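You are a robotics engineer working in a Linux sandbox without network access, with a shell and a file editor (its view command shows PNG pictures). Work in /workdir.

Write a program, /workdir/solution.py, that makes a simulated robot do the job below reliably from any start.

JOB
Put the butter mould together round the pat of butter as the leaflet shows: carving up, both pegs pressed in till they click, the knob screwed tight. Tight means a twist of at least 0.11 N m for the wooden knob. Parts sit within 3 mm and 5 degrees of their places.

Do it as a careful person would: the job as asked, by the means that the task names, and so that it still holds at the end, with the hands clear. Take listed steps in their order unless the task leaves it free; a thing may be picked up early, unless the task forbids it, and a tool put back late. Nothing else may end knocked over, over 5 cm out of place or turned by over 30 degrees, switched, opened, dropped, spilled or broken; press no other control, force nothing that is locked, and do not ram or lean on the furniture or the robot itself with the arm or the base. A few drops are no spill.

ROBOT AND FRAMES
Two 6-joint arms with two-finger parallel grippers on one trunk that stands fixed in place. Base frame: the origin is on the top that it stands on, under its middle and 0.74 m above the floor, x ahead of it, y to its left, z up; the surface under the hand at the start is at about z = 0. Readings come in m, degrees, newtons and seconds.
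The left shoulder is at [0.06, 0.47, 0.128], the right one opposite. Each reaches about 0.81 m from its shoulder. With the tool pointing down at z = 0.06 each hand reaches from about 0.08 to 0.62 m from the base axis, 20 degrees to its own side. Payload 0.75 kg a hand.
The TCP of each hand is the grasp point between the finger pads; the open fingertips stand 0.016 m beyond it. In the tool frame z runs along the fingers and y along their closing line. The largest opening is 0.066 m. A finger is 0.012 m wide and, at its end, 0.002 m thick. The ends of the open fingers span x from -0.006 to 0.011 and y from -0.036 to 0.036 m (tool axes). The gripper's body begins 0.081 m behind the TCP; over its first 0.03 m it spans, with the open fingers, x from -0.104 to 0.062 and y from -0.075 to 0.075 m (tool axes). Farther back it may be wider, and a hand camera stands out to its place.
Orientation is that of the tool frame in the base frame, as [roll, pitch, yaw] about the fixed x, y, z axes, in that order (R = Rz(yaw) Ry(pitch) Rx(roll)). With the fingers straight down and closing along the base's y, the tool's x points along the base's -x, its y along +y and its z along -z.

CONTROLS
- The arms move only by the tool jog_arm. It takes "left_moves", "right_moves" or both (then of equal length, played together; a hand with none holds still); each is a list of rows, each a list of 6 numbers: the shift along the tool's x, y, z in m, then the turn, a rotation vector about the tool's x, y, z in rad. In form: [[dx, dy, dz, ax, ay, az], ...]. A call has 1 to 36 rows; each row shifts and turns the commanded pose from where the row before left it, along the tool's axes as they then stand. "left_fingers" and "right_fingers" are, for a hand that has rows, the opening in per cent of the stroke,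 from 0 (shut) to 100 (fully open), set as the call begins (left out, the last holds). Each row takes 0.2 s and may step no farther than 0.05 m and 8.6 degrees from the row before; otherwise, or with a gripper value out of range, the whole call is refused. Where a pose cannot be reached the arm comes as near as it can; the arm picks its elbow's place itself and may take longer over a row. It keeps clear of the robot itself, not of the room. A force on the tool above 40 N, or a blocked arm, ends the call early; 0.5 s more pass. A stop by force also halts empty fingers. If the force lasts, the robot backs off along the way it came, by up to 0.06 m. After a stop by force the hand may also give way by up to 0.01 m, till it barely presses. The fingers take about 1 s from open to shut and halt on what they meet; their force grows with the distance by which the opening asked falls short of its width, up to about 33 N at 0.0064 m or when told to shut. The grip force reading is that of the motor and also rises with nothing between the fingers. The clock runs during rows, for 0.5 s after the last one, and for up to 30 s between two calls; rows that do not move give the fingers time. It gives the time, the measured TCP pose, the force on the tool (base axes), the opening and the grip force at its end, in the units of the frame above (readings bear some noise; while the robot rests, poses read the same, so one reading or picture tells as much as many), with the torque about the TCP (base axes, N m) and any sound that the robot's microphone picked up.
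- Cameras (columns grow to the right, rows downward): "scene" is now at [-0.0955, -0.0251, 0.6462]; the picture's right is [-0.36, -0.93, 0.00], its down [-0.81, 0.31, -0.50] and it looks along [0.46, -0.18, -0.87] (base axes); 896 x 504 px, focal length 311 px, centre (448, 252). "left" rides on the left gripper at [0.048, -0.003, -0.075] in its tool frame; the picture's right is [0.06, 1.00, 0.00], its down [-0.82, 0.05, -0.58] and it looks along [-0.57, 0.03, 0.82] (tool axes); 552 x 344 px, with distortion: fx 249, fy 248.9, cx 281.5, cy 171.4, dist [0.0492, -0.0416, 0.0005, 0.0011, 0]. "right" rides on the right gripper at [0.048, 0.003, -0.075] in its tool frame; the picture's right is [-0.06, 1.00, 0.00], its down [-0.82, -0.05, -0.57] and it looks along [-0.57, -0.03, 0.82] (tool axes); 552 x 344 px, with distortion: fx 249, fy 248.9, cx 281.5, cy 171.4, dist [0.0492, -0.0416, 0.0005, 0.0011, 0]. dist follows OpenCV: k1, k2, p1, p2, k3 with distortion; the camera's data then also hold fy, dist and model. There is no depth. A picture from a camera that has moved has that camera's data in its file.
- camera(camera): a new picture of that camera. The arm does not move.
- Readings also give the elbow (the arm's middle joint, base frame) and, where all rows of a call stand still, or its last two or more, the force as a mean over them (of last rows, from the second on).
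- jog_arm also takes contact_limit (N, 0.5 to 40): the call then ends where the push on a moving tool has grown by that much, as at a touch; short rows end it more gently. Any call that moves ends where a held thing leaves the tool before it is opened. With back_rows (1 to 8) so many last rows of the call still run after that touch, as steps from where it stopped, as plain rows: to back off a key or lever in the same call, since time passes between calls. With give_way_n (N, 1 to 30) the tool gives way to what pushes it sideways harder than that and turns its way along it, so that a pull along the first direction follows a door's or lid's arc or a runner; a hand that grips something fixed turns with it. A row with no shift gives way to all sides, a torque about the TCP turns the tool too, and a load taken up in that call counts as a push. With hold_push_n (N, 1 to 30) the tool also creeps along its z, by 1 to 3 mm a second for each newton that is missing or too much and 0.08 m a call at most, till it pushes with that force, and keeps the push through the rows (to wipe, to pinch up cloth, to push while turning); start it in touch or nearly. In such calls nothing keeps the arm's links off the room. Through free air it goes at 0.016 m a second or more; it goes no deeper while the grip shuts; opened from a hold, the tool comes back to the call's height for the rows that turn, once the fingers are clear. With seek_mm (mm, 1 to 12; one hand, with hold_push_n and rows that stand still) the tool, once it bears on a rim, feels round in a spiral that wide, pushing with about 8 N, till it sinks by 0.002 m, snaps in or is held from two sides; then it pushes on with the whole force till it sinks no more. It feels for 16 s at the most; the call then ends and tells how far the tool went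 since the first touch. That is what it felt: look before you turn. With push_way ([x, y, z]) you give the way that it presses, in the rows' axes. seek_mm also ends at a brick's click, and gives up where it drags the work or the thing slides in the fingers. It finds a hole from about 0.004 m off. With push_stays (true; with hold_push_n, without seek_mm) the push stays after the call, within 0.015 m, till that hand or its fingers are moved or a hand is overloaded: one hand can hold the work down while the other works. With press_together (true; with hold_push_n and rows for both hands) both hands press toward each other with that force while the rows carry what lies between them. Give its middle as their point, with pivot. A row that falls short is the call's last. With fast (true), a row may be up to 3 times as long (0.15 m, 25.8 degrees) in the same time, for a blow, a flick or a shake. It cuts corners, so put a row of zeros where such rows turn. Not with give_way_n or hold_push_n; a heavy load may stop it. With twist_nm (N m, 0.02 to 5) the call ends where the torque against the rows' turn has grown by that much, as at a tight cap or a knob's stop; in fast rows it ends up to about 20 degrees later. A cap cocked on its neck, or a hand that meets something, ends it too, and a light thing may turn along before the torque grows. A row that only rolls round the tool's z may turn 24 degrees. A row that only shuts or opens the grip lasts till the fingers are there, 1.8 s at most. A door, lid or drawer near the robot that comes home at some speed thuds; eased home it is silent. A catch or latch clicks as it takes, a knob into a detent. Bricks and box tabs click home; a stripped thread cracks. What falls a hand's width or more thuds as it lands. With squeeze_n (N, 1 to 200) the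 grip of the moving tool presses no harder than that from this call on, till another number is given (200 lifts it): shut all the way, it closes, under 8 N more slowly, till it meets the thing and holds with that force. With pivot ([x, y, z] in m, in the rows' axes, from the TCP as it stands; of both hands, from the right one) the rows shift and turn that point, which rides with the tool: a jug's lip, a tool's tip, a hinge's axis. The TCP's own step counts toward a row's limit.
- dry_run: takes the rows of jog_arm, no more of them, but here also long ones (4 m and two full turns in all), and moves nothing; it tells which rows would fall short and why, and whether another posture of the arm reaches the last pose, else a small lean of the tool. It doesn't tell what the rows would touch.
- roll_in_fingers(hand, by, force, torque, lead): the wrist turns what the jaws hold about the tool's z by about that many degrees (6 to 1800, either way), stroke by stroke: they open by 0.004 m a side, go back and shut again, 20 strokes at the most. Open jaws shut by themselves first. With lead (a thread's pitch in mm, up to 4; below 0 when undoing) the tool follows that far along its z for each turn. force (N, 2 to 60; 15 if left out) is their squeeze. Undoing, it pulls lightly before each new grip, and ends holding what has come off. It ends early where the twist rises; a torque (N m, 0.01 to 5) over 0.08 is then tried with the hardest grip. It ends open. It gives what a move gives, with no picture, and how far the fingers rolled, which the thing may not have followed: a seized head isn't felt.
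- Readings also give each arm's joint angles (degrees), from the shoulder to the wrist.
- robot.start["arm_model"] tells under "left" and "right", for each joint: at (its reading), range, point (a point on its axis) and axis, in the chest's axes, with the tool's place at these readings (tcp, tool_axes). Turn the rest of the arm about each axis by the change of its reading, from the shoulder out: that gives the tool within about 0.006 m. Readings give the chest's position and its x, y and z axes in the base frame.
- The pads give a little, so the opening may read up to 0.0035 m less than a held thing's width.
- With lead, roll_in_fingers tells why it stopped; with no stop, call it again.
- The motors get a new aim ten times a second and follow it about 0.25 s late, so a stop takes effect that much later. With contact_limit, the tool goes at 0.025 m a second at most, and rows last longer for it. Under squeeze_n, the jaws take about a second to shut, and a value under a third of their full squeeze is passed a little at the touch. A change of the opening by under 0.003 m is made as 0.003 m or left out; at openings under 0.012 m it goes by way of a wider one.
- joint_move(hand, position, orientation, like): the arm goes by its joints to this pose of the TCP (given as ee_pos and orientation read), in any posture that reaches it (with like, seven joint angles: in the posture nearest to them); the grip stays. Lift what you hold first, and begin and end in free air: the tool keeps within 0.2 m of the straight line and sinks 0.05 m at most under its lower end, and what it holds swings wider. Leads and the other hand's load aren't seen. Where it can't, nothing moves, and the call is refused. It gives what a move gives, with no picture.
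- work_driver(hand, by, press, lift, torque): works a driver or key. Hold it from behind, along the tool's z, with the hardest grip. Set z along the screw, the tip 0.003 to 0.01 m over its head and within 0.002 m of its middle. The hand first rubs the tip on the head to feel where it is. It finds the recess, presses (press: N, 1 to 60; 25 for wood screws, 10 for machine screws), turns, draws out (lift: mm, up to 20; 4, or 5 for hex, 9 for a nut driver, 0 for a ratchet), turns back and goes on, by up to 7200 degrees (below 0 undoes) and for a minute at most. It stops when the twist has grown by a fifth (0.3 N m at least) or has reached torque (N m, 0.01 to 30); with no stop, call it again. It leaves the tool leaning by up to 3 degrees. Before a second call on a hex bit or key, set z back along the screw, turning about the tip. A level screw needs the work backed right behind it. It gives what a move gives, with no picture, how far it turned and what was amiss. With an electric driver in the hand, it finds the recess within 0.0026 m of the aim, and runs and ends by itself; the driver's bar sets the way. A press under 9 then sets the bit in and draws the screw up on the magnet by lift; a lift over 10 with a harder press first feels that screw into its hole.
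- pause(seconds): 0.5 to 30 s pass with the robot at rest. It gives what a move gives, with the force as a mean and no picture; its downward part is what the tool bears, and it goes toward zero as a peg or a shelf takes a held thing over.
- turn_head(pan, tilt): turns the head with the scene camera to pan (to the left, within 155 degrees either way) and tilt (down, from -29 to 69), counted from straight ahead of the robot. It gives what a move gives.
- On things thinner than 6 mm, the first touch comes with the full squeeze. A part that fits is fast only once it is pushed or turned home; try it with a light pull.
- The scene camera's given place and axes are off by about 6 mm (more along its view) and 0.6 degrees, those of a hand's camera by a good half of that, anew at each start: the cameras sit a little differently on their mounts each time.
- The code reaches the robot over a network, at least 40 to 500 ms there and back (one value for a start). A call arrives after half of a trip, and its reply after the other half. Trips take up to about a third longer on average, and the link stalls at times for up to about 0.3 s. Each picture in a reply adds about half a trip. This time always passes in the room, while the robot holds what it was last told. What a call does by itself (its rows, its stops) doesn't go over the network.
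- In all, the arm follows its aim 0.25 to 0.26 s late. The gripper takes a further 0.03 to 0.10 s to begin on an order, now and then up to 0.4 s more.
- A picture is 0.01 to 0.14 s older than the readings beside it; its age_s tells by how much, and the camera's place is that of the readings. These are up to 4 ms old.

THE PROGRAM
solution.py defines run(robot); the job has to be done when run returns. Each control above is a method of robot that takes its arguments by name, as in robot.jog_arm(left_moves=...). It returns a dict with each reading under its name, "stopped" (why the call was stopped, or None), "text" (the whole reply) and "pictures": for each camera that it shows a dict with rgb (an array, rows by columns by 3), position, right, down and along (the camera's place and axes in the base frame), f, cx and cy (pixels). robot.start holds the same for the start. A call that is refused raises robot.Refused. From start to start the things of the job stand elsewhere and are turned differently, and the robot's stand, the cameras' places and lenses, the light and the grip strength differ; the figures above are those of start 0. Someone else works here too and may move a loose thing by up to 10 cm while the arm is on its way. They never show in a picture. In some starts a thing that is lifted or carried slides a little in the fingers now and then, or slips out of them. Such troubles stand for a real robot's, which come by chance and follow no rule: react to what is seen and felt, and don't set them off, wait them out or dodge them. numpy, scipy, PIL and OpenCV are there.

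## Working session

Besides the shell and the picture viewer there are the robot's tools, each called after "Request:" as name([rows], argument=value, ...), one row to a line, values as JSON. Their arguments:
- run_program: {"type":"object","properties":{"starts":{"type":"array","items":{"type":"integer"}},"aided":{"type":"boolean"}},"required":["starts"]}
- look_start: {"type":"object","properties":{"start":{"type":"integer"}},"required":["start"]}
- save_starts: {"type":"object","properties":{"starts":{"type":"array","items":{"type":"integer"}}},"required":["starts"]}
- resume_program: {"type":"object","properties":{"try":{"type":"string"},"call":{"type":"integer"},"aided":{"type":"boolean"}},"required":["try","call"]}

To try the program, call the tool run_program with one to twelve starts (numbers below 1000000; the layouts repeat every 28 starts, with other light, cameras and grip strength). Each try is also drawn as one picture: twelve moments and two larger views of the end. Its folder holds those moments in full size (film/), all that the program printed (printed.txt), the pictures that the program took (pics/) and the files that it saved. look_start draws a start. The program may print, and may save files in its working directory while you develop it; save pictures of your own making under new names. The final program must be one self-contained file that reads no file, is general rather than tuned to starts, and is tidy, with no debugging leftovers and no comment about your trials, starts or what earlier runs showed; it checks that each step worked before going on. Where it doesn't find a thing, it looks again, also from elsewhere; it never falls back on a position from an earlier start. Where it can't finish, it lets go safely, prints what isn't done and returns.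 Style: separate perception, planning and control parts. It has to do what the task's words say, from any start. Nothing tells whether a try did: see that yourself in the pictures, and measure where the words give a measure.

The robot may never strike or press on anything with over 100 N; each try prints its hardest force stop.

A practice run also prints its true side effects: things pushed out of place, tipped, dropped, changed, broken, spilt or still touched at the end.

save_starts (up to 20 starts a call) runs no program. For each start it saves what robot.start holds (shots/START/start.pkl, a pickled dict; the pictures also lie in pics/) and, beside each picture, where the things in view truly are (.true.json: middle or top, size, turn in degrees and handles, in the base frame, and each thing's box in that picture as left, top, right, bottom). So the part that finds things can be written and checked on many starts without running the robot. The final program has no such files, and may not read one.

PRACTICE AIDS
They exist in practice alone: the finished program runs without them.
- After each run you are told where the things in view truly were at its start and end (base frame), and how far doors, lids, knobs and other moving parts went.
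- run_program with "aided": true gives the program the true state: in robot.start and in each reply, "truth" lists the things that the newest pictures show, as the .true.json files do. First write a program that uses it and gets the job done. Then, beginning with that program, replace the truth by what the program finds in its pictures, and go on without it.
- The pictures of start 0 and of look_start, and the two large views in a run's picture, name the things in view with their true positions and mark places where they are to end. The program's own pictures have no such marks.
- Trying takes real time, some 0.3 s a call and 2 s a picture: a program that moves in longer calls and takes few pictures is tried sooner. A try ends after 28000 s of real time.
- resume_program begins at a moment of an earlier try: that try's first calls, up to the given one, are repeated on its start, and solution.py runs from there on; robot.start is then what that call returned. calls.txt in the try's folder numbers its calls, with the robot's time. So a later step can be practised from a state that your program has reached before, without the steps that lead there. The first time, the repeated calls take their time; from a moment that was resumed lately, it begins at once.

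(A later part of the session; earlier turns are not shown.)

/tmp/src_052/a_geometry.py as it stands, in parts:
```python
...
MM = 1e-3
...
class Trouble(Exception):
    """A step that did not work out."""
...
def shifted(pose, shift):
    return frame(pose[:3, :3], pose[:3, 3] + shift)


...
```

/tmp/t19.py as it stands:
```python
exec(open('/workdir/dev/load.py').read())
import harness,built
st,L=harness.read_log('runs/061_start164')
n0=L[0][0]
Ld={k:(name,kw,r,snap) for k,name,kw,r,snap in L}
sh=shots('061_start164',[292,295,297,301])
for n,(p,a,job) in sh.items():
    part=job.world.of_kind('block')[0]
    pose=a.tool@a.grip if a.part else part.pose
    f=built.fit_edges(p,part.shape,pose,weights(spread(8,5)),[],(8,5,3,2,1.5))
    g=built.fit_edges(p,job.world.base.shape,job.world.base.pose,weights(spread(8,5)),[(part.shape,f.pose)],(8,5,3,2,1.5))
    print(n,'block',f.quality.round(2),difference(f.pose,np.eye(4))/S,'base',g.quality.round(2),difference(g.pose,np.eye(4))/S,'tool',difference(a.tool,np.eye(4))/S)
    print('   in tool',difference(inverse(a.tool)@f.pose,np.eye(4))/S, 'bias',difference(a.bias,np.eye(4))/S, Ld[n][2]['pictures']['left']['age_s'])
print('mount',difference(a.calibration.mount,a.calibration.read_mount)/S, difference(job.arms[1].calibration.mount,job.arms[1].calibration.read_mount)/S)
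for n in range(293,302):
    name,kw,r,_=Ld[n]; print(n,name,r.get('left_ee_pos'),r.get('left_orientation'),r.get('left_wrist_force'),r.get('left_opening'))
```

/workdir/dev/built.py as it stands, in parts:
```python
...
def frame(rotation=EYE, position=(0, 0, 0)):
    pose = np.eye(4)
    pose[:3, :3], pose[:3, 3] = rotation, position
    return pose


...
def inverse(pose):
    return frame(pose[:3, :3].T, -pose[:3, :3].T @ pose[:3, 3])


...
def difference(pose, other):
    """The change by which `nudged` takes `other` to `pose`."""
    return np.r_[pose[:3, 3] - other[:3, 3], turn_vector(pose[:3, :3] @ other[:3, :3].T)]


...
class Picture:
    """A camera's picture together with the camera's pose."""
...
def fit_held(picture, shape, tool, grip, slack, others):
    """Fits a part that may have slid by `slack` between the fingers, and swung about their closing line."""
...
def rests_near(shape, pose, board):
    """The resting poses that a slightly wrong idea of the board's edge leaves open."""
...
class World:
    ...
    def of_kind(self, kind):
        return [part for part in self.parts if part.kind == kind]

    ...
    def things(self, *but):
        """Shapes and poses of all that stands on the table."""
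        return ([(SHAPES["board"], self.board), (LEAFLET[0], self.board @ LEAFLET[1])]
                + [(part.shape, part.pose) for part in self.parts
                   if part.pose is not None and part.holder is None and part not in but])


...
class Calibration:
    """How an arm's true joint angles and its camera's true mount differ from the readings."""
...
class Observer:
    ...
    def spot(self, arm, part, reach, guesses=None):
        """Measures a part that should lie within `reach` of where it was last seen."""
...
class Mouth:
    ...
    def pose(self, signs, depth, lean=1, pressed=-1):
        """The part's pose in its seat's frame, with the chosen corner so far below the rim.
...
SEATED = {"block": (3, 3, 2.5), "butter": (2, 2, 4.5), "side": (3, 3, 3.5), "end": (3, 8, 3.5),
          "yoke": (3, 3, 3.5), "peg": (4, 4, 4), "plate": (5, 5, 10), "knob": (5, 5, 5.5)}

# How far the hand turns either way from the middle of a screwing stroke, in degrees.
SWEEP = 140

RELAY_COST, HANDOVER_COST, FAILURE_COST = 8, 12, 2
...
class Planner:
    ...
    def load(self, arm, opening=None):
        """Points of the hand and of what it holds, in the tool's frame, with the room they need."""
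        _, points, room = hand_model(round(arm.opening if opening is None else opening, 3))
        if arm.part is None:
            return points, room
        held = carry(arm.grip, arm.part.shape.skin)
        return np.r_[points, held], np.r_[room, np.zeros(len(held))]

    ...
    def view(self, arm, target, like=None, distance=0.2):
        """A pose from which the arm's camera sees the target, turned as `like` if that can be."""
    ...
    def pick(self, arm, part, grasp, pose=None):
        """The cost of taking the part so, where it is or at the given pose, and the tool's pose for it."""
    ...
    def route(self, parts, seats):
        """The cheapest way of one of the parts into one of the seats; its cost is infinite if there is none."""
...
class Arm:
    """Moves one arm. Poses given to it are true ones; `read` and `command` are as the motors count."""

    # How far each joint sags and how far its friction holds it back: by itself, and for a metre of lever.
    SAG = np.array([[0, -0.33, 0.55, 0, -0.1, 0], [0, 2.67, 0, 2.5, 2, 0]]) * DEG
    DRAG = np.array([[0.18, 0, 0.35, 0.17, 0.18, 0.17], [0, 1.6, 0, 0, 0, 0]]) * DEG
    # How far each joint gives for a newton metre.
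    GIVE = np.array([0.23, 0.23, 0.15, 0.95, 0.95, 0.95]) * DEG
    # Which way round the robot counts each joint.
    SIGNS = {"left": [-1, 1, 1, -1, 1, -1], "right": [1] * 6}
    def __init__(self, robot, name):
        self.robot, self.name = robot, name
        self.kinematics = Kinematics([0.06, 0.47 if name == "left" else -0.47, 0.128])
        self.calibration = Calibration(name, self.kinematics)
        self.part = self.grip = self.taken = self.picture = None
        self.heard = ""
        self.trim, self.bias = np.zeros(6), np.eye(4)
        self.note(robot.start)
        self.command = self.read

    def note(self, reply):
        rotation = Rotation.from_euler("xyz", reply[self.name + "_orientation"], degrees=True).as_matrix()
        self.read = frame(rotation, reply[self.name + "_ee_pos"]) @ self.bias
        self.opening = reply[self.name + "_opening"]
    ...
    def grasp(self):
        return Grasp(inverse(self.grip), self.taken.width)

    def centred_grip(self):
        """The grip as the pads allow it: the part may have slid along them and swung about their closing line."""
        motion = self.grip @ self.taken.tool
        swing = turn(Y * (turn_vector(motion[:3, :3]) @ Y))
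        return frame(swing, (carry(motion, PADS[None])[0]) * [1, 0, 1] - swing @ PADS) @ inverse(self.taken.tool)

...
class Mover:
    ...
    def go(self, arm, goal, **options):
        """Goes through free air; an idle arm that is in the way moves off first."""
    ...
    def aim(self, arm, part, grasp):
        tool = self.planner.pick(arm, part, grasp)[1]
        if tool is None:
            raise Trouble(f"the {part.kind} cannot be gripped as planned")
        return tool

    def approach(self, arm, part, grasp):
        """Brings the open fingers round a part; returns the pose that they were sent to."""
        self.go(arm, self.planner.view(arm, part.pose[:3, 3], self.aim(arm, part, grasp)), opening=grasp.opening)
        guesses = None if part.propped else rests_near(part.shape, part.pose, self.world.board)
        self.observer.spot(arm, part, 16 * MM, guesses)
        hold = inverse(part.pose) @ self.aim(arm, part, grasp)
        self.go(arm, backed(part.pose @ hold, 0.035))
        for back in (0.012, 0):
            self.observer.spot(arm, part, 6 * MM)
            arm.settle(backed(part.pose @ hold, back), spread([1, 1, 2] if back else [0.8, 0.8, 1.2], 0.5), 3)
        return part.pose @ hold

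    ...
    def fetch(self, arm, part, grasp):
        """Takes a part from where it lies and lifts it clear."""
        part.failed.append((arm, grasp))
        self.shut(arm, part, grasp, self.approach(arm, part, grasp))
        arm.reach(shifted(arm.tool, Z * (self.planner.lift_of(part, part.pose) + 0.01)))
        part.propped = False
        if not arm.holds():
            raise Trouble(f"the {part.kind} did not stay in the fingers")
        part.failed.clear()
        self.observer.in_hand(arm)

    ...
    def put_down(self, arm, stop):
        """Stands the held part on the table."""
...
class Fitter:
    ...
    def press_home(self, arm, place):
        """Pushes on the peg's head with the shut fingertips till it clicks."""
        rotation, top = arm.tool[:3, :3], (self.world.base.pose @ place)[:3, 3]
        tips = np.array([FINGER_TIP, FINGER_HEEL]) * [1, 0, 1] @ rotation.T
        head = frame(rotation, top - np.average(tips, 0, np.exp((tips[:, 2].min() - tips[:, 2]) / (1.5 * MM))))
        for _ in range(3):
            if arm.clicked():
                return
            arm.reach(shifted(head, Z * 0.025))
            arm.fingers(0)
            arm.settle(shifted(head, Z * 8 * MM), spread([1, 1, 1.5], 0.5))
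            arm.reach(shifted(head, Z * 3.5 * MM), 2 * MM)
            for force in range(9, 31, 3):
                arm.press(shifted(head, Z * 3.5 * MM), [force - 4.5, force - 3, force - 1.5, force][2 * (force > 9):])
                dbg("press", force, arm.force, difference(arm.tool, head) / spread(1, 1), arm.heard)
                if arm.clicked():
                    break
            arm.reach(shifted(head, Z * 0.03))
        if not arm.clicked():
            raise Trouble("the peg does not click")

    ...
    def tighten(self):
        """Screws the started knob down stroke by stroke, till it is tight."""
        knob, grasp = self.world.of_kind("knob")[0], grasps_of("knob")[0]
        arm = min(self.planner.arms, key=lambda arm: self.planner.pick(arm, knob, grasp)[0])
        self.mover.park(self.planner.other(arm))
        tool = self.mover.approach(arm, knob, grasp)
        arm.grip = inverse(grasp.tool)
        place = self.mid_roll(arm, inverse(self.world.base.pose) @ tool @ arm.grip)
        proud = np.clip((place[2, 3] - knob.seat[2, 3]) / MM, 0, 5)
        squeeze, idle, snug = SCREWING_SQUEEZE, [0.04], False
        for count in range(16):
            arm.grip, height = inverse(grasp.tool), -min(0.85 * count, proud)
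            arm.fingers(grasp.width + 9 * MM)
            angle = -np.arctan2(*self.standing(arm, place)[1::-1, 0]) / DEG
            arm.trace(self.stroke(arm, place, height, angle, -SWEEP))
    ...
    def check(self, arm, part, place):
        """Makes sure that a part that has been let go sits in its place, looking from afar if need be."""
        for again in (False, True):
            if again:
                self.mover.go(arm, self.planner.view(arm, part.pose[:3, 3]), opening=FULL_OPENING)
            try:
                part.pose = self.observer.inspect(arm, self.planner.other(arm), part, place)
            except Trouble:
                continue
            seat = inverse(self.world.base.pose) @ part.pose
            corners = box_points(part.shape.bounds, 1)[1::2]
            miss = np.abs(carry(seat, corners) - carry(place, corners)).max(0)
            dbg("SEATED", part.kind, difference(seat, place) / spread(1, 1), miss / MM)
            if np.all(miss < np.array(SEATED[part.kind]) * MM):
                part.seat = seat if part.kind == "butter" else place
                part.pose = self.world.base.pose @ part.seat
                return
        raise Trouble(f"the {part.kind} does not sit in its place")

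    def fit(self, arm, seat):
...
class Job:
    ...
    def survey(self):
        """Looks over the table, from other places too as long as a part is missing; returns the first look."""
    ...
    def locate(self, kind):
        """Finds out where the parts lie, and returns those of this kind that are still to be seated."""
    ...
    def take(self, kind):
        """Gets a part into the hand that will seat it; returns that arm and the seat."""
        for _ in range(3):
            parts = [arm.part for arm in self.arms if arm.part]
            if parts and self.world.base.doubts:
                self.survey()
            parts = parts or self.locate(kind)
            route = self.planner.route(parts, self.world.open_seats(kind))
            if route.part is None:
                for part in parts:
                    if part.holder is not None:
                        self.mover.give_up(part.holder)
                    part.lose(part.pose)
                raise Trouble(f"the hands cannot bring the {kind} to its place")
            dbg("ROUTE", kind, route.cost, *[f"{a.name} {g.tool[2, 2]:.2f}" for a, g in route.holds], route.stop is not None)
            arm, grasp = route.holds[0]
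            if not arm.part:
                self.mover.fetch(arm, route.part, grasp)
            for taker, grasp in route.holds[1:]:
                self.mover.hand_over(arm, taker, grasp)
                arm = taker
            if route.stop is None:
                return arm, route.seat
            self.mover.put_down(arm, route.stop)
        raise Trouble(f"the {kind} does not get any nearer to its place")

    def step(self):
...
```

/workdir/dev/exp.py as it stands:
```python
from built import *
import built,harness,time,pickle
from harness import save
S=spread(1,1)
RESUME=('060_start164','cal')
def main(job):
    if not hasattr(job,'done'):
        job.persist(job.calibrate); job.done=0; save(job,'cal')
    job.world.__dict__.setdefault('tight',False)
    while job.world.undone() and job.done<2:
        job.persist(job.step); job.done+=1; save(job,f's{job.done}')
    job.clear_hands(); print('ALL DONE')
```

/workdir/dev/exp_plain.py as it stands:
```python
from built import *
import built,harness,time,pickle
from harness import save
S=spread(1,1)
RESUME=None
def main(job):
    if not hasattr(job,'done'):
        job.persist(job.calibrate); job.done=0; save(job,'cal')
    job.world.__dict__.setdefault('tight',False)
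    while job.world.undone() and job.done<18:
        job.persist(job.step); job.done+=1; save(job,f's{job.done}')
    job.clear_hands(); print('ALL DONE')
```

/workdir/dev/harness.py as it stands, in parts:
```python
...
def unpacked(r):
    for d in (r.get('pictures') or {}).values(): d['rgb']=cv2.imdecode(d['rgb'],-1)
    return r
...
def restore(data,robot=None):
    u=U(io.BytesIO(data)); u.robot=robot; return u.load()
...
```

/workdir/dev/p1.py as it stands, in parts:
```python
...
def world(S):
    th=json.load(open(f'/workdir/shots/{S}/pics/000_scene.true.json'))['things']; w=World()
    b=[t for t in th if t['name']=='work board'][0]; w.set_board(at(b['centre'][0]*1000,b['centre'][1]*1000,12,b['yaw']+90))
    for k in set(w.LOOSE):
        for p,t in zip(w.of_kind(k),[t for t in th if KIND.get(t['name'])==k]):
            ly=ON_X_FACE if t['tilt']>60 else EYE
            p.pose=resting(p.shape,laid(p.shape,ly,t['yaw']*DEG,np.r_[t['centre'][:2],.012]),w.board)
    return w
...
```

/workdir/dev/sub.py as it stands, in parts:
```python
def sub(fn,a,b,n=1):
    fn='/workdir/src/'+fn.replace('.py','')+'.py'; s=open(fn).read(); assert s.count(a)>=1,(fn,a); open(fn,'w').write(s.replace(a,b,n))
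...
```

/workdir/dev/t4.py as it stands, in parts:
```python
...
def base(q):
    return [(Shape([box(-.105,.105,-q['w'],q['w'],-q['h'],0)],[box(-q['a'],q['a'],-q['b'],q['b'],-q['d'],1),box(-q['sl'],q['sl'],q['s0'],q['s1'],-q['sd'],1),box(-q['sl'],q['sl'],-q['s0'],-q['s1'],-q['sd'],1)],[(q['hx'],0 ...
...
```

```bash
cd /workdir && cat >> /tmp/t19.py <<'EOF'
for n,(p,a,job) in sh.items():
    part=job.world.of_kind('block')[0]
    print(n,'part',difference(part.pose,np.eye(4))/S,'grip',None if a.grip is None else difference(a.grip,np.eye(4))/S,'taken',a.taken and difference(inverse(a.taken.tool),np.eye(4))/S)
p,a,job=sh[301]
print(difference(a.centred_grip(),np.eye(4))/S)
f=built.fit_held(p,a.part.shape,a.tool,a.centred_grip(),3*MM,job.world.things())
print(f.quality,difference(inverse(a.tool)@f.pose,np.eye(4))/S)
EOF
python /tmp/t19.py | tail -6; grep -h "mount" runs/0{58,59,60}*/dbg.txt | cut -d' ' -f2- 
```

```text
292 part [308.12  90.03  41.57   1.78  -2.02  88.67] grip [   4.29    0.09    9.88   -0.18 -179.96    0.04] taken [  4.   -0.    9.5  -0.  180.    0. ]
295 part [307.49  88.97  39.14   1.42  -2.37  88.6 ] grip [   4.29    0.09    9.88   -0.18 -179.96    0.04] taken [  4.   -0.    9.5  -0.  180.    0. ]
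297 part [307.59  89.16  40.47   1.77  -1.91  88.6 ] grip [   4.29    0.09    9.88   -0.18 -179.96    0.04] taken [  4.   -0.    9.5  -0.  180.    0. ]
301 part [307.22  88.92  40.56   1.79  -1.91  88.58] grip [   4.29   -0.69   10.47 -179.94    0.14    0.14] taken [   4.    -0.     9.5 -180.     0.     0. ]
[  4.29  -0.    10.47 180.    -0.    -0.14]
0.951648013559896 [  5.96   0.01   8.02 179.78  -0.62  -0.27]
mount 0.92 [ 0.06  0.24  1.11  0.58 -0.01 -0.16]
mount 0.98 [-3.5   1.83 -4.42  0.09 -0.08 -0.11]
EVENT jog_arm stopped in row 4 (right hand): the torque grew by the amount asked; the commanded pose is now the measured one None
mount 0.92 [ 0.97  2.07  4.73  0.37 -0.19  0.08]
mount 0.9 [-0.28  1.59 -0.5  -0.1   0.13 -0.36]
EVENT jog_arm stopped in row 6 (right hand): the torque grew by the amount asked; the commanded pose is now the measured one None
mount 0.98 [-1.06  5.16 -0.71  0.44  0.03 -0.22]
mount 0.95 [ 1.63 -5.27 -3.59 -0.04  0.14 -0.1 ]
EVENT jog_arm stopped in row 4 (left hand): the torque grew by the amount asked; the commanded pose is now the measured one None
mount 0.95 [ 8.98  0.94 -6.46  0.54 -0.05 -0.27]
mount 0.96 [-2.26 -2.59  1.04 -0.23  0.05  0.03]
EVENT jog_arm stopped in row 3 (left hand): the torque grew by the amount asked; the commanded pose is now the measured one None
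mount 0.96 [ 2.94 -1.38 -1.72  0.1  -0.01  0.08]
mount 0.94 [ 1.68  0.94  1.9   0.08  0.01 -0.27]
EVENT jog_arm stopped in row 4 (right hand): the torque grew by the amount asked; the commanded pose is now the measured one None
mount 0.9 [-0.34  1.79  2.73  0.27 -0.22 -0.2 ]
mount 0.93 [ 6.48  2.56 -3.7  -0.23  0.27 -0.08]
EVENT jog_arm stopped in row 3 (right hand): the torque grew by the amount asked; the commanded pose is now the measured one None
mount 0.96 [ 2.36  0.83  0.11 -0.14  0.09  0.11]
mount 0.97 [-6.74 -1.15  3.89 -0.37 -0.07  0.03]
EVENT jog_arm stopped in row 3 (right hand): the torque grew by the amount asked; the commanded pose is now the measured one None
mount 0.96 [ 0.67  1.73  3.2   0.18  0.17 -0.11]
mount 0.95 [ 2.95 -4.63 -8.54 -0.06  0.02 -0.08]
EVENT jog_arm stopped in row 4 (left hand): the torque grew by the amount asked; the commanded pose is now the measured one None
mount 0.99 [-6.66 -0.99  4.89 -0.03  0.16 -0.  ]
mount 0.92 [ 3.48  0.48 -7.08  0.2  -0.27 -0.28]
EVENT jog_arm stopped in row 4 (right hand): the torque grew by the amount asked; the commanded pose is now the measured one None
mount 0.95 [ 0.55  0.49 -1.05  0.19 -0.14 -0.02]
mount 0.98 [-1.36  0.04  0.77 -0.14  0.12  0.1 ]
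EVENT jog_arm stopped in row 4 (right hand): the torque grew by the amount asked; the commanded pose is now the measured one None
mount 0.93 [-1.39 -2.09  0.38 -0.14  0.32  0.28]
mount 0.97 [-2.11  1.95  4.35  0.13  0.15 -0.1 ]
EVENT jog_arm stopped in row 3 (right hand): the torque grew by the amount asked; the commanded pose is now the measured one None
mount 0.95 [ 0.02 -0.69 -1.3   0.35  0.13 -0.09]
mount 0.95 [ 0.59  0.23  2.8  -0.35  0.04  0.01]
EVENT jog_arm stopped in row 4 (right hand): the torque grew by the amount asked; the commanded pose is now the measured one None
mount 0.88 [-3.61 -0.31  3.75  0.37 -0.03 -0.02]
mount 0.97 [ 3.25 -2.71 -1.28 -0.16 -0.08 -0.03]
EVENT jog_arm stopped in row 6 (left hand): the torque grew by the amount asked; the commanded pose is now the measured one None
mount 0.9 [-0.45  0.88 -4.96  0.13  0.36  0.27]
mount 0.94 [-1.26  1.87 -0.84 -0.26  0.1   0.03]
EVENT jog_arm stopped in row 3 (left hand): the torque grew by the amount asked; the commanded pose is now the measured one None
mount 0.96 [ 4.88  2.03 -5.47  0.01  0.07  0.08]
mount 0.94 [-6.29 -1.57  2.16  0.04 -0.01 -0.19]
EVENT jog_arm stopped in row 4 (right hand): the torque grew by the amount asked; the commanded pose is now the measured one None
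mount 0.95 [-4.62  1.88  6.95  0.21  0.23  0.06]
mount 0.97 [ 1.73  1.49 -7.47  0.02  0.03  0.  ]
EVENT jog_arm stopped in row 3 (right hand): the torque grew by the amount asked; the commanded pose is now the measured one None
mount 0.94 [ 1.17  2.52 -0.05  0.03  0.13 -0.1 ]
mount 0.94 [-0.64 -0.24 -4.84 -0.09 -0.12 -0.14]
EVENT jog_arm stopped in row 3 (right hand): the torque grew by the amount asked; the commanded pose is now the measured one None
mount 0.94 [-4.03  1.57  3.39  0.04 -0.02  0.24]
mount 0.95 [-1.39  1.36  6.41 -0.12 -0.09 -0.11]
EVENT jog_arm stopped in row 8 (left hand): the torque grew by the amount asked; the commanded pose is now the measured one None
mount 0.96 [-4.23  1.08  3.85  0.01 -0.08 -0.09]
mount 0.97 [-5.88  0.81  1.52  0.36  0.08 -0.3 ]
EVENT jog_arm stopped in row 4 (right hand): the torque grew by the amount asked; the commanded pose is now the measured one None
mount 0.96 [-5.78 -1.37  6.13  0.06  0.07 -0.  ]
mount 0.92 [ 1.9  -2.91 -5.64 -0.4   0.04  0.06]
EVENT jog_arm stopped in row 4 (right hand): the torque grew by the amount asked; the commanded pose is now the measured one None
mount 0.96 [ 1.24 -0.03 -5.25  0.18  0.23  0.03]
mount 0.91 [-2.76 -0.93  4.42  0.24  0.07 -0.4 ]
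EVENT jog_arm stopped in row 4 (right hand): the torque grew by the amount asked; the commanded pose is now the measured one None
mount 0.93 [-0.04  0.03 -8.72  0.5   0.   -0.  ]
mount 0.93 [-0.47  1.86  0.58 -0.21  0.09  0.  ]
EVENT jog_arm stopped in row 3 (right hand): the torque grew by the amount asked; the commanded pose is now the measured one None
mount 0.98 [ 5.16  0.98 -5.81  0.19 -0.07 -0.04]
mount 0.95 [-3.8   3.53  4.22  0.41 -0.11 -0.19]
EVENT jog_arm stopped in row 4 (right hand): the torque grew by the amount asked; the commanded pose is now the measured one None
mount 0.98 [-3.66  1.33  5.99  0.18  0.13 -0.05]
mount 0.97 [ 2.72  0.79  2.7   0.03 -0.03 -0.21]
EVENT jog_arm stopped in row 3 (right hand): the torque grew by the amount asked; the commanded pose is now the measured one None
mount 0.94 [-2.34 -2.22  9.15  0.08  0.22  0.21]
mount 0.98 [-0.76 -1.1  -1.41 -0.23 -0.04  0.08]
EVENT jog_arm stopped in row 5 (left hand): the torque grew by the amount asked; the commanded pose is now the measured one None
mount 0.96 [ 0.04 -3.75  4.74  0.37 -0.2  -0.08]
mount 0.97 [ 4.65 -3.42 -7.4   0.1  -0.04 -0.1 ]
EVENT jog_arm stopped in row 3 (right hand): the torque grew by the amount asked; the commanded pose is now the measured one None
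mount 0.95 [-0.5   0.5  -0.75  0.2   0.06 -0.08]
mount 0.92 [ 3.93 -0.81  0.77  0.16 -0.07 -0.11]
EVENT jog_arm stopped in row 5 (left hand): the torque grew by the amount asked; the commanded pose is now the measured one None
mount 0.95 [-5.38 -3.35  4.33  0.33 -0.19  0.  ]
mount 0.98 [-1.76  0.14  0.28 -0.08 -0.07 -0.05]
EVENT jog_arm stopped in row 3 (right hand): the torque grew by the amount asked; the commanded pose is now the measured one None
mount 0.97 [-0.9   1.25  1.23  0.16 -0.11  0.01]
mount 0.98 [ 0.01  0.74 -0.73 -0.17 -0.14  0.07]
EVENT jog_arm stopped in row 3 (right hand): the torque grew by the amount asked; the commanded pose is now the measured one None
mount 0.97 [ 3.53  2.29  1.62 -0.25  0.07  0.06]
mount 0.98 [-1.83  4.59  2.33 -0.24  0.15  0.18]
EVENT jog_arm stopped in row 3 (right hand): the torque grew by the amount asked; the commanded pose is now the measured one None
mount 0.95 [-0.05  0.23 -1.03  0.42 -0.09 -0.07]
mount 0.94 [ 5.29  1.9  -8.22 -0.14  0.23 -0.08]
EVENT jog_arm stopped in row 7 (left hand): the torque grew by the amount asked; the commanded pose is now the measured one None
mount 0.92 [-5.75  0.06  6.05  0.32 -0.22 -0.16]
mount 0.97 [ 3.76 -0.22 -6.09 -0.09  0.09  0.03]
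EVENT jog_arm stopped in row 3 (left hand): the torque grew by the amount asked; the commanded pose is now the measured one None
mount 0.98 [-5.35 -1.9  -1.68  0.17 -0.09 -0.04]
mount 0.91 [-0.71  3.01  3.57 -0.33  0.02  0.29]
EVENT jog_arm stopped in row 4 (right hand): the torque grew by the amount asked; the commanded pose is now the measured one None
mount 0.98 [-1.37 -1.42  1.98  0.16  0.12 -0.04]
mount 0.93 [ 2.21 -0.33 -3.82  0.27 -0.03 -0.51]
EVENT jog_arm stopped in row 3 (right hand): the torque grew by the amount asked; the commanded pose is now the measured one None
mount 0.97 [-0.26  2.32  1.63  0.09  0.1  -0.07]
mount 0.94 [ 2.05  0.78 -6.99  0.24  0.02 -0.21]
EVENT jog_arm stopped in row 3 (right hand): the torque grew by the amount asked; the commanded pose is now the measured one None
mount 0.95 [-2.21  1.54  0.69  0.24  0.12  0.06]
mount 0.91 [ 2.6   0.88 -1.39 -0.18  0.15 -0.26]
EVENT jog_arm stopped in row 4 (left hand): the torque grew by the amount asked; the commanded pose is now the measured one None
```

```bash
cd /workdir && cat > /tmp/t20.py <<'EOF'
exec(open('/workdir/dev/load.py').read())
import harness,built,glob
for run in sorted(glob.glob('runs/05[89]*')+glob.glob('runs/060*')):
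    f=open(run+'/log.pkl','rb'); st=harness.unpacked(pickle.load(f))
    n,snap=pickle.load(open(run+'/ck_last.pkl','rb')); job=harness.restore(snap)
    out=[]
    for a in job.arms:
        R=frame(Rotation.from_euler('xyz',st[a.name+'_orientation'],degrees=True).as_matrix(),st[a.name+'_ee_pos'])
        p=Picture(st['pictures'][a.name])
        g=difference(inverse(R)@p.pose@inverse(Calibration.MOUNTS[a.name]),np.eye(4))/S
        out+= [g, difference(a.bias,np.eye(4))/S]
    print(run[5:],*out)
EOF
python /tmp/t20.py
```

```text
058_start140 [-0.2   0.01 -0.27  0.06 -0.07  0.13] [ 0.65  0.05 -0.65  0.04 -0.1   0.14] [ 0.16 -0.34 -0.17  0.1  -0.06  0.14] [-0.4  -0.28 -0.19  0.06  0.01  0.07]
058_start141 [ 1.49 -0.72  0.69  0.   -0.    0.07] [ 1.39 -0.5   0.46  0.03 -0.09  0.08] [-0.3  -0.05 -0.    0.06 -0.06  0.05] [-0.1  -0.45 -0.11  0.03  0.01  0.08]
058_start142 [ 0.22 -0.26 -0.29  0.12 -0.09  0.07] [ 0.23 -0.34 -0.19  0.04 -0.08  0.09] [-0.83 -0.68 -0.32  0.02 -0.08  0.09] [-0.57 -0.08 -0.26  0.02 -0.14  0.06]
058_start143 [ 0.02  0.25 -0.17 -0.13 -0.03  0.15] [ 0.16 -0.23 -0.25 -0.02 -0.03  0.13] [ 0.03 -0.82  0.04 -0.07 -0.03  0.08] [-0.04 -0.52 -0.62 -0.03  0.03  0.03]
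058_start144 [ 0.1   0.34 -0.08  0.04 -0.05  0.1 ] [ 0.33  0.38 -0.5  -0.03 -0.04  0.13] [ 0.48 -0.87 -0.09  0.03  0.03  0.08] [ 0.01 -0.07 -0.21  0.05 -0.05  0.09]
058_start145 [ 0.07 -0.75 -0.21  0.03 -0.07  0.07] [ 0.36 -0.05  0.06  0.04 -0.03 -0.04] [-0.5   0.21 -0.15  0.02 -0.03  0.04] [-0.33 -0.35 -0.07  0.04  0.02  0.01]
058_start146 [ 0.14  0.17 -0.05  0.05 -0.01  0.14] [ 0.17 -0.09  0.3   0.03  0.03  0.12] [ 0.68 -0.93 -0.25  0.03  0.05  0.09] [ 0.12 -0.16 -0.21 -0.01 -0.01  0.13]
058_start147 [ 0.3   0.07  0.13  0.01 -0.05  0.15] [ 0.11 -0.14 -0.07  0.03 -0.07  0.17] [ 0.18 -1.1  -0.21  0.   -0.08  0.21] [ 0.54 -0.42 -0.76  0.02 -0.07  0.07]
058_start148 [ 0.33 -0.19  0.   -0.05  0.05 -0.01] [ 0.42 -0.29 -0.34 -0.04 -0.    0.1 ] [ 0.05  0.6  -0.16 -0.01  0.09  0.07] [-0.26 -0.43 -0.12  0.06 -0.04  0.04]
058_start149 [ 0.02  0.03 -0.18 -0.09 -0.03  0.09] [ 0.39  0.39 -0.4  -0.02 -0.09  0.14] [ 0.27 -0.68  0.01 -0.06  0.02  0.05] [-0.03 -0.09 -0.33  0.02 -0.04  0.07]
058_start150 [-0.2   0.27 -0.14  0.06 -0.02  0.15] [ 0.06  0.17 -0.6   0.04 -0.07  0.1 ] [ 0.54 -0.28 -0.16  0.05 -0.02  0.18] [-0.32 -0.03 -0.11  0.01 -0.02  0.13]
058_start151 [ 0.19 -0.7  -0.26  0.02 -0.12  0.02] [ 0.44 -0.21 -0.42  0.02 -0.07  0.07] [-1.01 -0.69 -0.36  0.04 -0.04  0.02] [ 0.2  -0.57 -0.24  0.06  0.    0.08]
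059_start152 [ 0.03 -0.76  0.21  0.05  0.02  0.09] [ 0.36 -0.46 -0.12  0.06 -0.01  0.06] [-0.62 -0.04 -0.19  0.13  0.05  0.11] [ 0.04 -0.44 -0.74  0.09  0.09  0.03]
059_start153 [ 0.55 -0.41  0.13  0.07 -0.06  0.12] [ 0.41 -0.26 -0.06  0.02 -0.02  0.12] [-1.04 -0.57  0.02  0.09 -0.06  0.17] [-0.27 -0.63 -0.88  0.05 -0.07  0.13]
059_start154 [-0.24 -0.21 -0.08  0.07 -0.05  0.05] [ 0.37 -0.01 -0.39 -0.   -0.09  0.07] [ 0.16  0.38  0.15  0.08 -0.01  0.02] [-0.2  -0.11 -0.28  0.04 -0.01  0.05]
059_start155 [-0.13 -0.14  0.09  0.02 -0.06  0.15] [ 0.15  0.17 -0.45 -0.02 -0.1   0.18] [ 0.53 -0.01 -0.12 -0.02 -0.01  0.14] [-0.27 -0.09 -0.17  0.04 -0.02  0.12]
059_start156 [ 0.34 -0.04 -0.09 -0.08 -0.17  0.  ] [ 0.39 -0.89 -0.44  0.02 -0.07  0.21] [-0.37 -0.43 -0.19 -0.07 -0.08  0.08] [-0.19 -0.74 -0.54  0.05 -0.1   0.07]
059_start157 [-0.15 -0.04  0.05 -0.09  0.09  0.08] [-0.02 -0.12 -0.06 -0.05 -0.01  0.08] [ 0.61  0.25  0.23 -0.02  0.07  0.12] [ 0.38 -0.41 -0.53  0.06  0.07  0.13]
059_start158 [ 0.31 -0.08 -0.03  0.06 -0.02  0.07] [ 0.45 -0.1  -0.37  0.   -0.11  0.1 ] [-0.28 -0.66 -0.04  0.03 -0.02  0.06] [ 0.16 -0.18 -0.14  0.01 -0.01  0.07]
059_start159 [-0.    0.31 -0.38  0.08 -0.05  0.09] [ 0.39 -0.17 -0.59  0.05 -0.08  0.14] [ 0.32 -1.39 -0.09  0.16  0.05  0.13] [ 0.19 -0.21 -0.07  0.02  0.03  0.11]
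059_start160 [ 0.06  0.29 -0.05 -0.09 -0.   -0.02] [ 0.5  -0.26 -0.3  -0.05 -0.16  0.03] [ 0.07 -0.66  0.04 -0.05  0.04 -0.03] [ 0.15 -0.4  -0.01  0.02 -0.02 -0.03]
059_start161 [-0.45 -0.29 -0.18 -0.02 -0.06  0.09] [-0.25 -0.2  -0.22  0.02 -0.05  0.09] [ 0.28  0.41 -0.18  0.08 -0.05  0.05] [-0.5  -0.13 -0.17  0.06 -0.01  0.08]
059_start162 [ 0.37 -0.4   0.04  0.06 -0.04  0.13] [ 0.49 -0.19 -0.13 -0.03 -0.07  0.17] [-0.98 -0.81  0.11  0.02 -0.01  0.14] [ 0.15 -0.57 -0.17  0.04  0.    0.13]
059_start163 [ 0.46 -0.04 -0.   -0.02  0.03  0.08] [ 0.57 -0.22 -0.49 -0.07 -0.02  0.14] [ 0.57 -0.95  0.84 -0.02  0.08  0.09] [ 0.98 -0.34  0.46  0.03 -0.07  0.13]
060_start164 [-2.24  0.12  2.88  0.01  0.07  0.14] [-1.99 -0.1   2.55 -0.04 -0.    0.11] [ 0.25  0.13  0.04 -0.03  0.08  0.15] [ 0.47  0.05 -0.18 -0.02  0.03  0.12]
060_start165 [-0.55 -0.45 -0.08  0.09 -0.06  0.09] [-0.05 -0.3  -0.18  0.05 -0.1   0.07] [ 0.22  0.11 -0.    0.16 -0.09  0.06] [-0.42 -0.07 -0.09  0.05  0.01  0.04]
060_start166 [ 0.31  0.22 -0.13  0.04 -0.02  0.04] [ 0.21 -0.02 -0.27  0.03 -0.03  0.04] [-0.15 -1.21  0.09  0.09  0.01  0.05] [ 0.6  -0.79 -0.6   0.08 -0.07  0.07]
060_start167 [ 0.39 -0.11  0.03  0.01  0.06  0.22] [ 0.57 -0.58 -0.43  0.03 -0.11  0.23] [-0.48 -0.44 -0.17 -0.03  0.06  0.17] [ 0.04 -0.43 -0.38 -0.   -0.07  0.21]
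060_start168 [ 0.32  0.17 -0.09  0.03 -0.08  0.05] [ 0.04  0.16 -0.5   0.02 -0.05  0.11] [-0.16 -1.05 -0.33  0.07 -0.01  0.1 ] [ 0.22 -0.03 -0.02  0.05  0.01  0.07]
060_start169 [-0.56 -0.15 -0.29 -0.08 -0.07 -0.  ] [ 0.02 -0.14 -0.03 -0.   -0.14  0.08] [ 0.38  0.5  -0.3  -0.05 -0.07  0.03] [-0.32  0.09 -0.02  0.02 -0.06  0.03]
060_start170 [ 0.04 -0.14 -0.09  0.06 -0.04  0.1 ] [ 0.06  0.07 -0.08  0.04 -0.02  0.06] [ 0.57 -0.23 -0.45  0.1  -0.    0.06] [ 1.24 -0.61 -0.33  0.07 -0.03  0.07]
060_start171 [ 0.04 -0.4  -0.33  0.    0.    0.05] [ 0.16 -0.27 -0.14  0.02 -0.03  0.04] [-0.47  0.11 -0.17  0.04 -0.03 -0.  ] [ 0.09  0.02 -0.13  0.02 -0.05  0.02]
060_start172 [ 0.47 -0.07 -0.1   0.02  0.03  0.01] [ 0.59  0.1  -0.11 -0.   -0.06  0.05] [-0.14 -1.11 -0.03  0.13 -0.01 -0.02] [ 0.38 -0.35 -0.29 -0.01  0.01  0.01]
060_start173 [ 0.01 -0.7   0.03  0.04 -0.04  0.07] [ 0.29 -0.12 -0.22  0.   -0.06  0.04] [-0.33  0.33 -0.28  0.03 -0.05  0.07] [-0.18 -0.49 -0.13  0.04  0.03  0.06]
060_start174 [ 0.45 -0.06 -0.    0.05 -0.08  0.06] [ 0.35 -0.03 -0.45  0.04 -0.07  0.07] [-0.39 -0.47 -0.14  0.11 -0.02  0.02] [ 0.08 -0.27 -0.31  0.03  0.03  0.05]
060_start175 [-0.1   0.17 -0.34  0.   -0.03  0.12] [ 0.16 -0.06 -0.2  -0.01 -0.06  0.15] [ 0.33 -0.83 -0.27  0.01 -0.03  0.14] [ 0.89 -0.41 -0.81 -0.02 -0.06  0.09]
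```

```bash
cd /workdir && sed -n 1,95p src/d_world.py; grep -h MISHAP runs/05[3-9]*/dbg.txt runs/060*/dbg.txt | cut -d' ' -f3- | sort | uniq -c | sort -rn; grep -n "read_mount" -r src dev/*.py | grep -v -E "built|final"
```

```text
class Part:
    """What is known of a part: where it is, and whether it is in a hand, in its seat or propped up by a rack or so."""

    def __init__(self, kind, pose=None, propped=False):
        self.kind, self.shape, self.pose, self.propped = kind, SHAPES[kind], pose, propped
        self.seat = self.holder = self.backdrop = self.last = None
        self.doubts, self.failed, self.sought = 0, [], []

    def lose(self, last):
        """Notes that the part has to be sought, and where it was last."""
        self.doubts, self.last = 2, last

    def failures(self, arm, grasp):
        """How often this arm has failed to get the part with a like grasp."""
        return sum(one is arm and apart(other.tool, grasp.tool)[1] < 25 * DEG for one, other in self.failed)


class World:
    """The things on the table as last seen."""

    LOOSE = ("base", "butter", "plate", "block", "yoke", "yoke", "knob")

    def __init__(self):
        self.forget()

    def forget(self):
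        self.board, self.tight = None, False
        self.parts = [Part(kind) for kind in self.LOOSE]
        self.parts += [Part(kind, propped=True) for kind in RACKED for _ in RACKED[kind]]
        self.base = self.parts[0]

    def of_kind(self, kind):
        return [part for part in self.parts if part.kind == kind]

    def loose(self):
        """The parts that lie about by themselves, or may do so."""
        return [part for part in self.parts
                if part.seat is None and part.holder is None and (part.doubts or not part.propped)]

    def set_board(self, pose):
        self.board = levelled(pose, BOARD_TOP)
        for kind in RACKED:
            for part, place in zip(self.of_kind(kind), RACKED[kind]):
                if part.propped:
                    part.pose = self.board @ place

    def move_base(self, pose):
        """Takes the seated parts along."""
        self.base.pose = pose
        for part in self.parts:
            if part.seat is not None:
                part.pose = pose @ part.seat

    def move_all(self, motion):
        """Moves all but the base."""
        self.board = motion @ self.board
        for part in self.parts[1:]:
            if part.pose is not None:
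                part.pose = motion @ part.pose

    def mould(self):
        """The base with the boards that are seated in it as one shape, and the parts that make it up."""
        parts = [part for part in self.parts if part.seat is not None and part.kind in ("block", "side", "end")]
        return Group([(self.base.shape, np.eye(4))] + [(part.shape, part.seat) for part in parts]), [self.base] + parts

    def open_seats(self, kind):
        return [seat for seat in SEATS[kind] if all(apart(part.seat, seat)[0] > 0.02 for part in self.of_kind(kind)
                                                    if part.seat is not None)]

    def due(self, kind):
        """The parts of a kind that are still to be seated; one that sits amiss in the mould comes first."""
        parts = [part for part in self.of_kind(kind) if part.seat is None]
        return [part for part, seat in itertools.product(parts, self.open_seats(kind))
                if part.pose is not None and apart(part.pose, self.base.pose @ seat)[0] < 0.02] or parts

    def unsecured(self):
        """The seated parts that a knock may shift, since no later part holds them yet."""
        return [part for kind, holder in HELD_BY.items() for part in self.of_kind(kind) if part.seat is not None
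                and all(other.seat is None or apart(other.seat, part.seat)[0] > 0.1 for other in self.of_kind(holder))]

    def undone(self):
        """The kinds of part that are still to be fitted, in the leaflet's order."""
        return [kind for kind in SEATS if self.open_seats(kind) or kind == "knob" and not self.tight]

    def props(self, kind):
        """The free places in racks and in the mould where a part of this kind can stand."""
        places = [self.board @ place for place in RACKED.get(kind, [])]
        places += [self.base.pose @ seat for seat in self.open_seats(kind)]
        return [place for place in places if all(part.pose is None or apart(part.pose, place)[0] > 0.02
                                                 for part in self.of_kind(kind))]

    def things(self, *but):
        """Shapes and poses of all that stands on the table."""
     56 dropped on purpose
      9 the left arm has no free path
      7 the hands cannot bring the side to its place
      7 the hands cannot bring the knob to its place
      7 something is in the way of the left arm
      6 the butter does not sit in its place
      4 the end cannot be gripped as planned
      3 the mould is not to be seen where it should be
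      3 the end does not sit in its place
      3 the butter is not where it was
      3 the block finds no way in
      2 the side is not where it was
      2 the plate is not where it was
      2 the knob is not where it was
      2 the butter cannot be gripped as planned
      1 the yoke is nowhere to be seen
      1 the yoke cannot be passed on
      1 the yoke cannot be gripped as planned
      1 the right arm was stopped: stopped in row 7 (right hand): the held thing left the tool; the commanded pose is now the measured one
      1 the right arm was stopped: stopped in row 6 (right hand): the held thing left the tool; the commanded pose is now the measured one
      1 the right arm is held back
      1 the peg did not stay in the fingers
      1 the peg cannot be passed on
      1 the left arm was stopped: stopped in row 9 (left hand): the held thing left the tool; the commanded pose is now the measured one
      1 the left arm was stopped: stopped in row 7 (left hand): the held thing left the tool; the commanded pose is now the measured one
      1 the left arm was stopped: stopped in row 6 (left hand): the held thing left the tool; the commanded pose is now the measured one
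      1 the left arm was stopped: stopped in row 13 (left hand): the held thing left the tool; the commanded pose is now the measured one
      1 the fingers did not close on the end as they should
      1 the fingers did not close on the butter as they should
      1 the block is not where it was
      1 the block does not sit in its place
      1 the block cannot be gripped as planned
      1 something is in the way of the right arm
src/g_arm.py:65:        read = picture.pose @ inverse(self.calibration.read_mount)
src/d_world.py:114:        self.read_mount = self.mount = self.MOUNTS[name]
src/d_world.py:136:        picture.pose = self.read_mount
src/d_world.py:141:            self.mount = inverse(fit.pose) @ self.read_mount
dev/case.py:11:    a=job.arms[cam=='right']; a.read=p.pose@inverse(a.calibration.read_mount); p.pose=a.tool@a.calibration.mount; p.mask_fingers(a.tool,a.opening); p.mark_warm(a.calibration.board_redness)
dev/load.py:35:            a=job.arms[cam=='right']; a.read=p.pose@inverse(a.calibration.read_mount); p.pose=a.tool@a.calibration.mount; p.mask_fingers(a.tool,a.opening); a.calibration.board_redness is None or p.mark_warm(a.calibration.board_redness)
```

```bash
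cd /workdir && python - <<'EOF'
exec(open('/workdir/dev/sub.py').read())
sub('d_world','''        self.read_mount = self.mount = self.MOUNTS[name]
''','''        self.mount = self.MOUNTS[name]
''')
sub('d_world','picture.pose = self.read_mount','picture.pose = self.mount')
sub('d_world','inverse(fit.pose) @ self.read_mount','inverse(fit.pose) @ self.mount')
sub('d_world','''        self.doubts, self.failed, self.sought = 0, [], []
''','''        self.doubts, self.leeway, self.failed, self.sought = 0, 0, [], []
''')
sub('g_arm','''        self.command = self.read

    def note''','''        self.command = self.read
        gap = (inverse(self.read) @ Picture(robot.start["pictures"][name]).pose - self.calibration.mount)[:3, 3]
        self.read_mount = shifted(self.calibration.mount, gap - gap.clip(-MM, MM))

    def note''')
sub('g_arm','self.calibration.read_mount','self.read_mount')
sub('g_arm','''`read` and `command` are as the motors count."""''','''`read`, `read_mount` and `command` are as the robot counts."""''')
sub('h_job','''    def approach(self, arm, part, grasp):
        """Brings the open fingers round a part; returns the pose that they were sent to."""
        self.go(arm, self.planner.view(arm, part.pose[:3, 3], self.aim(arm, part, grasp)), opening=grasp.opening)
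        guesses = None if part.propped else rests_near(part.shape, part.pose, self.world.board)
        self.observer.spot(arm, part, 16 * MM, guesses)
''','''    def look_closely(self, arm, part, grasp):
        self.go(arm, self.planner.view(arm, part.pose[:3, 3], self.aim(arm, part, grasp)), opening=grasp.opening)
        guesses = None if part.propped else rests_near(part.shape, part.pose, self.world.board)
        self.observer.spot(arm, part, 16 * MM, guesses)

    def approach(self, arm, part, grasp):
        """Brings the open fingers round a part; returns the pose that they were sent to."""
''')
sub('h_job','''        """Takes a part from where it lies and lifts it clear."""
        part.failed.append((arm, grasp))
''','''        """Takes a part from where it lies and lifts it clear, unless a close look rules the grasp out."""
        part.failed.append((arm, grasp))
        self.look_closely(arm, part, grasp)
        if self.planner.pick(arm, part, grasp)[1] is None:
            return
''')
sub('h_job','''        tool = self.mover.approach(arm, knob, grasp)
''','''        self.mover.look_closely(arm, knob, grasp)
        tool = self.mover.approach(arm, knob, grasp)
''')
sub('h_job','''        for _ in range(3):
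            parts = [arm.part for arm in self.arms if arm.part]
            if parts and self.world.base.doubts:
                self.survey()
            parts = parts or self.locate(kind)
''','''        parts = []
        for _ in range(5):
            held = [arm.part for arm in self.arms if arm.part]
            if held and self.world.base.doubts:
                self.survey()
            parts = held or parts or self.locate(kind)
''')
sub('h_job','''                self.mover.fetch(arm, route.part, grasp)
''','''                self.mover.fetch(arm, route.part, grasp)
            if not arm.part:
                continue
''')
sub('h_job','''            self.mover.put_down(arm, route.stop)
''','''            self.mover.put_down(arm, route.stop)
            parts = []
''')
sub('h_job','''            if np.all(miss < np.array(SEATED[part.kind]) * MM):''','''            if np.all(miss < np.array(SEATED[part.kind]) * MM + part.leeway):''')
sub('h_job','''                return
        raise Trouble(f"the {part.kind} does not sit in its place")''','''                return
        part.leeway = min(part.leeway + LEEWAY / 2, LEEWAY) if part.kind == "butter" else 0
        raise Trouble(f"the {part.kind} does not sit in its place")''')
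sub('f_planning','''"knob": (5, 5, 5.5)}
''','''"knob": (5, 5, 5.5)}

# How much more the butter may be off, if laying it down again does no better.
LEEWAY = 0.7 * MM
''')
EOF
sed -i 's/a.calibration.read_mount/(getattr(a,"read_mount",None) if hasattr(a,"read_mount") else a.calibration.read_mount)/' dev/load.py dev/case.py
cp dev/exp_plain.py dev/exp.py; python dev/build.py && python dev/lint.py; cat src/a_geometry.py | sed -n 1,110p
```

```text
undefined set()
unused set()
long [] 2679
"""Assembles the butter mould with two arms, as its leaflet shows.

The file has five parts: geometry, the models of the things, perception,
planning, and control. Poses are 4 x 4 matrices in the base frame, in metres.
"""
import contextlib
import copy
import functools
import itertools

import cv2
import numpy as np
from scipy.ndimage import gaussian_filter, map_coordinates
from scipy.optimize import least_squares, linprog
from scipy.spatial import cKDTree
from scipy.spatial.transform import Rotation

# ======================================================================
# Geometry
# ======================================================================

MM = 1e-3
DEG = np.pi / 180
EYE = np.eye(3)
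X, Y, Z = EYE


class Trouble(Exception):
    """A step that did not work out."""


def turn(vector):
    return Rotation.from_rotvec(vector).as_matrix()


def turn_vector(rotation):
    return Rotation.from_matrix(rotation).as_rotvec()


def frame(rotation=EYE, position=(0, 0, 0)):
    pose = np.eye(4)
    pose[:3, :3], pose[:3, 3] = rotation, position
    return pose


def at(x, y, z, yaw=0):
    """A level pose, from millimetres and degrees."""
    return frame(turn(Z * yaw * DEG), np.array([x, y, z]) * MM)


def inverse(pose):
    return frame(pose[:3, :3].T, -pose[:3, :3].T @ pose[:3, 3])


def carry(pose, points):
    """Points of a frame as its parent sees them; poses may come in a stack."""
    return points @ np.swapaxes(pose[..., :3, :3], -1, -2) + pose[..., None, :3, 3]


def nudged(pose, change):
    """The pose shifted and turned about its own origin, along its parent's axes."""
    return frame(turn(change[3:]) @ pose[:3, :3], pose[:3, 3] + change[:3])


def shifted(pose, shift):
    return frame(pose[:3, :3], pose[:3, 3] + shift)


def difference(pose, other):
    """The change by which `nudged` takes `other` to `pose`."""
    return np.r_[pose[:3, 3] - other[:3, 3], turn_vector(pose[:3, :3] @ other[:3, :3].T)]


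def lever(arm):
    """Turns a change of a pose into the change of a pose that is fixed to it, so far off."""
    return np.block([[EYE, np.cross(arm, EYE)], [0 * EYE, EYE]])


def apart(pose, other):
    change = difference(pose, other)
    return np.linalg.norm(change[:3]), np.linalg.norm(change[3:])


def line(start, end, step, twist=None):
    """Evenly spaced poses after `start` and up to `end`."""
    count = int(max(np.divide(apart(end, start), [step, twist or step / MM * 0.4 * DEG]))) + 1
    return [nudged(start, difference(end, start) * (k + 1) / count) for k in range(count)]


def unit(vectors):
    return vectors / (np.linalg.norm(vectors, axis=-1, keepdims=True) + 1e-12)


def span(reach, step):
    count = int(round(reach / step))
    return np.arange(-count, count + 1) * step


def spread(shift, tilt):
    """Six standard deviations from millimetres and degrees, one or three of each."""
    return np.r_[np.broadcast_to(shift, 3) * MM, np.broadcast_to(tilt, 3) * DEG]


def box(x0, x1, y0, y1, z0, z1):
    """Lower and upper corner of a box, from millimetres."""
    return np.sort(np.array([[x0, y0, z0], [x1, y1, z1]], float), axis=0) * MM


def box_distance(points, boxes):
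    """Signed distance from each point to the nearest of the boxes."""
```

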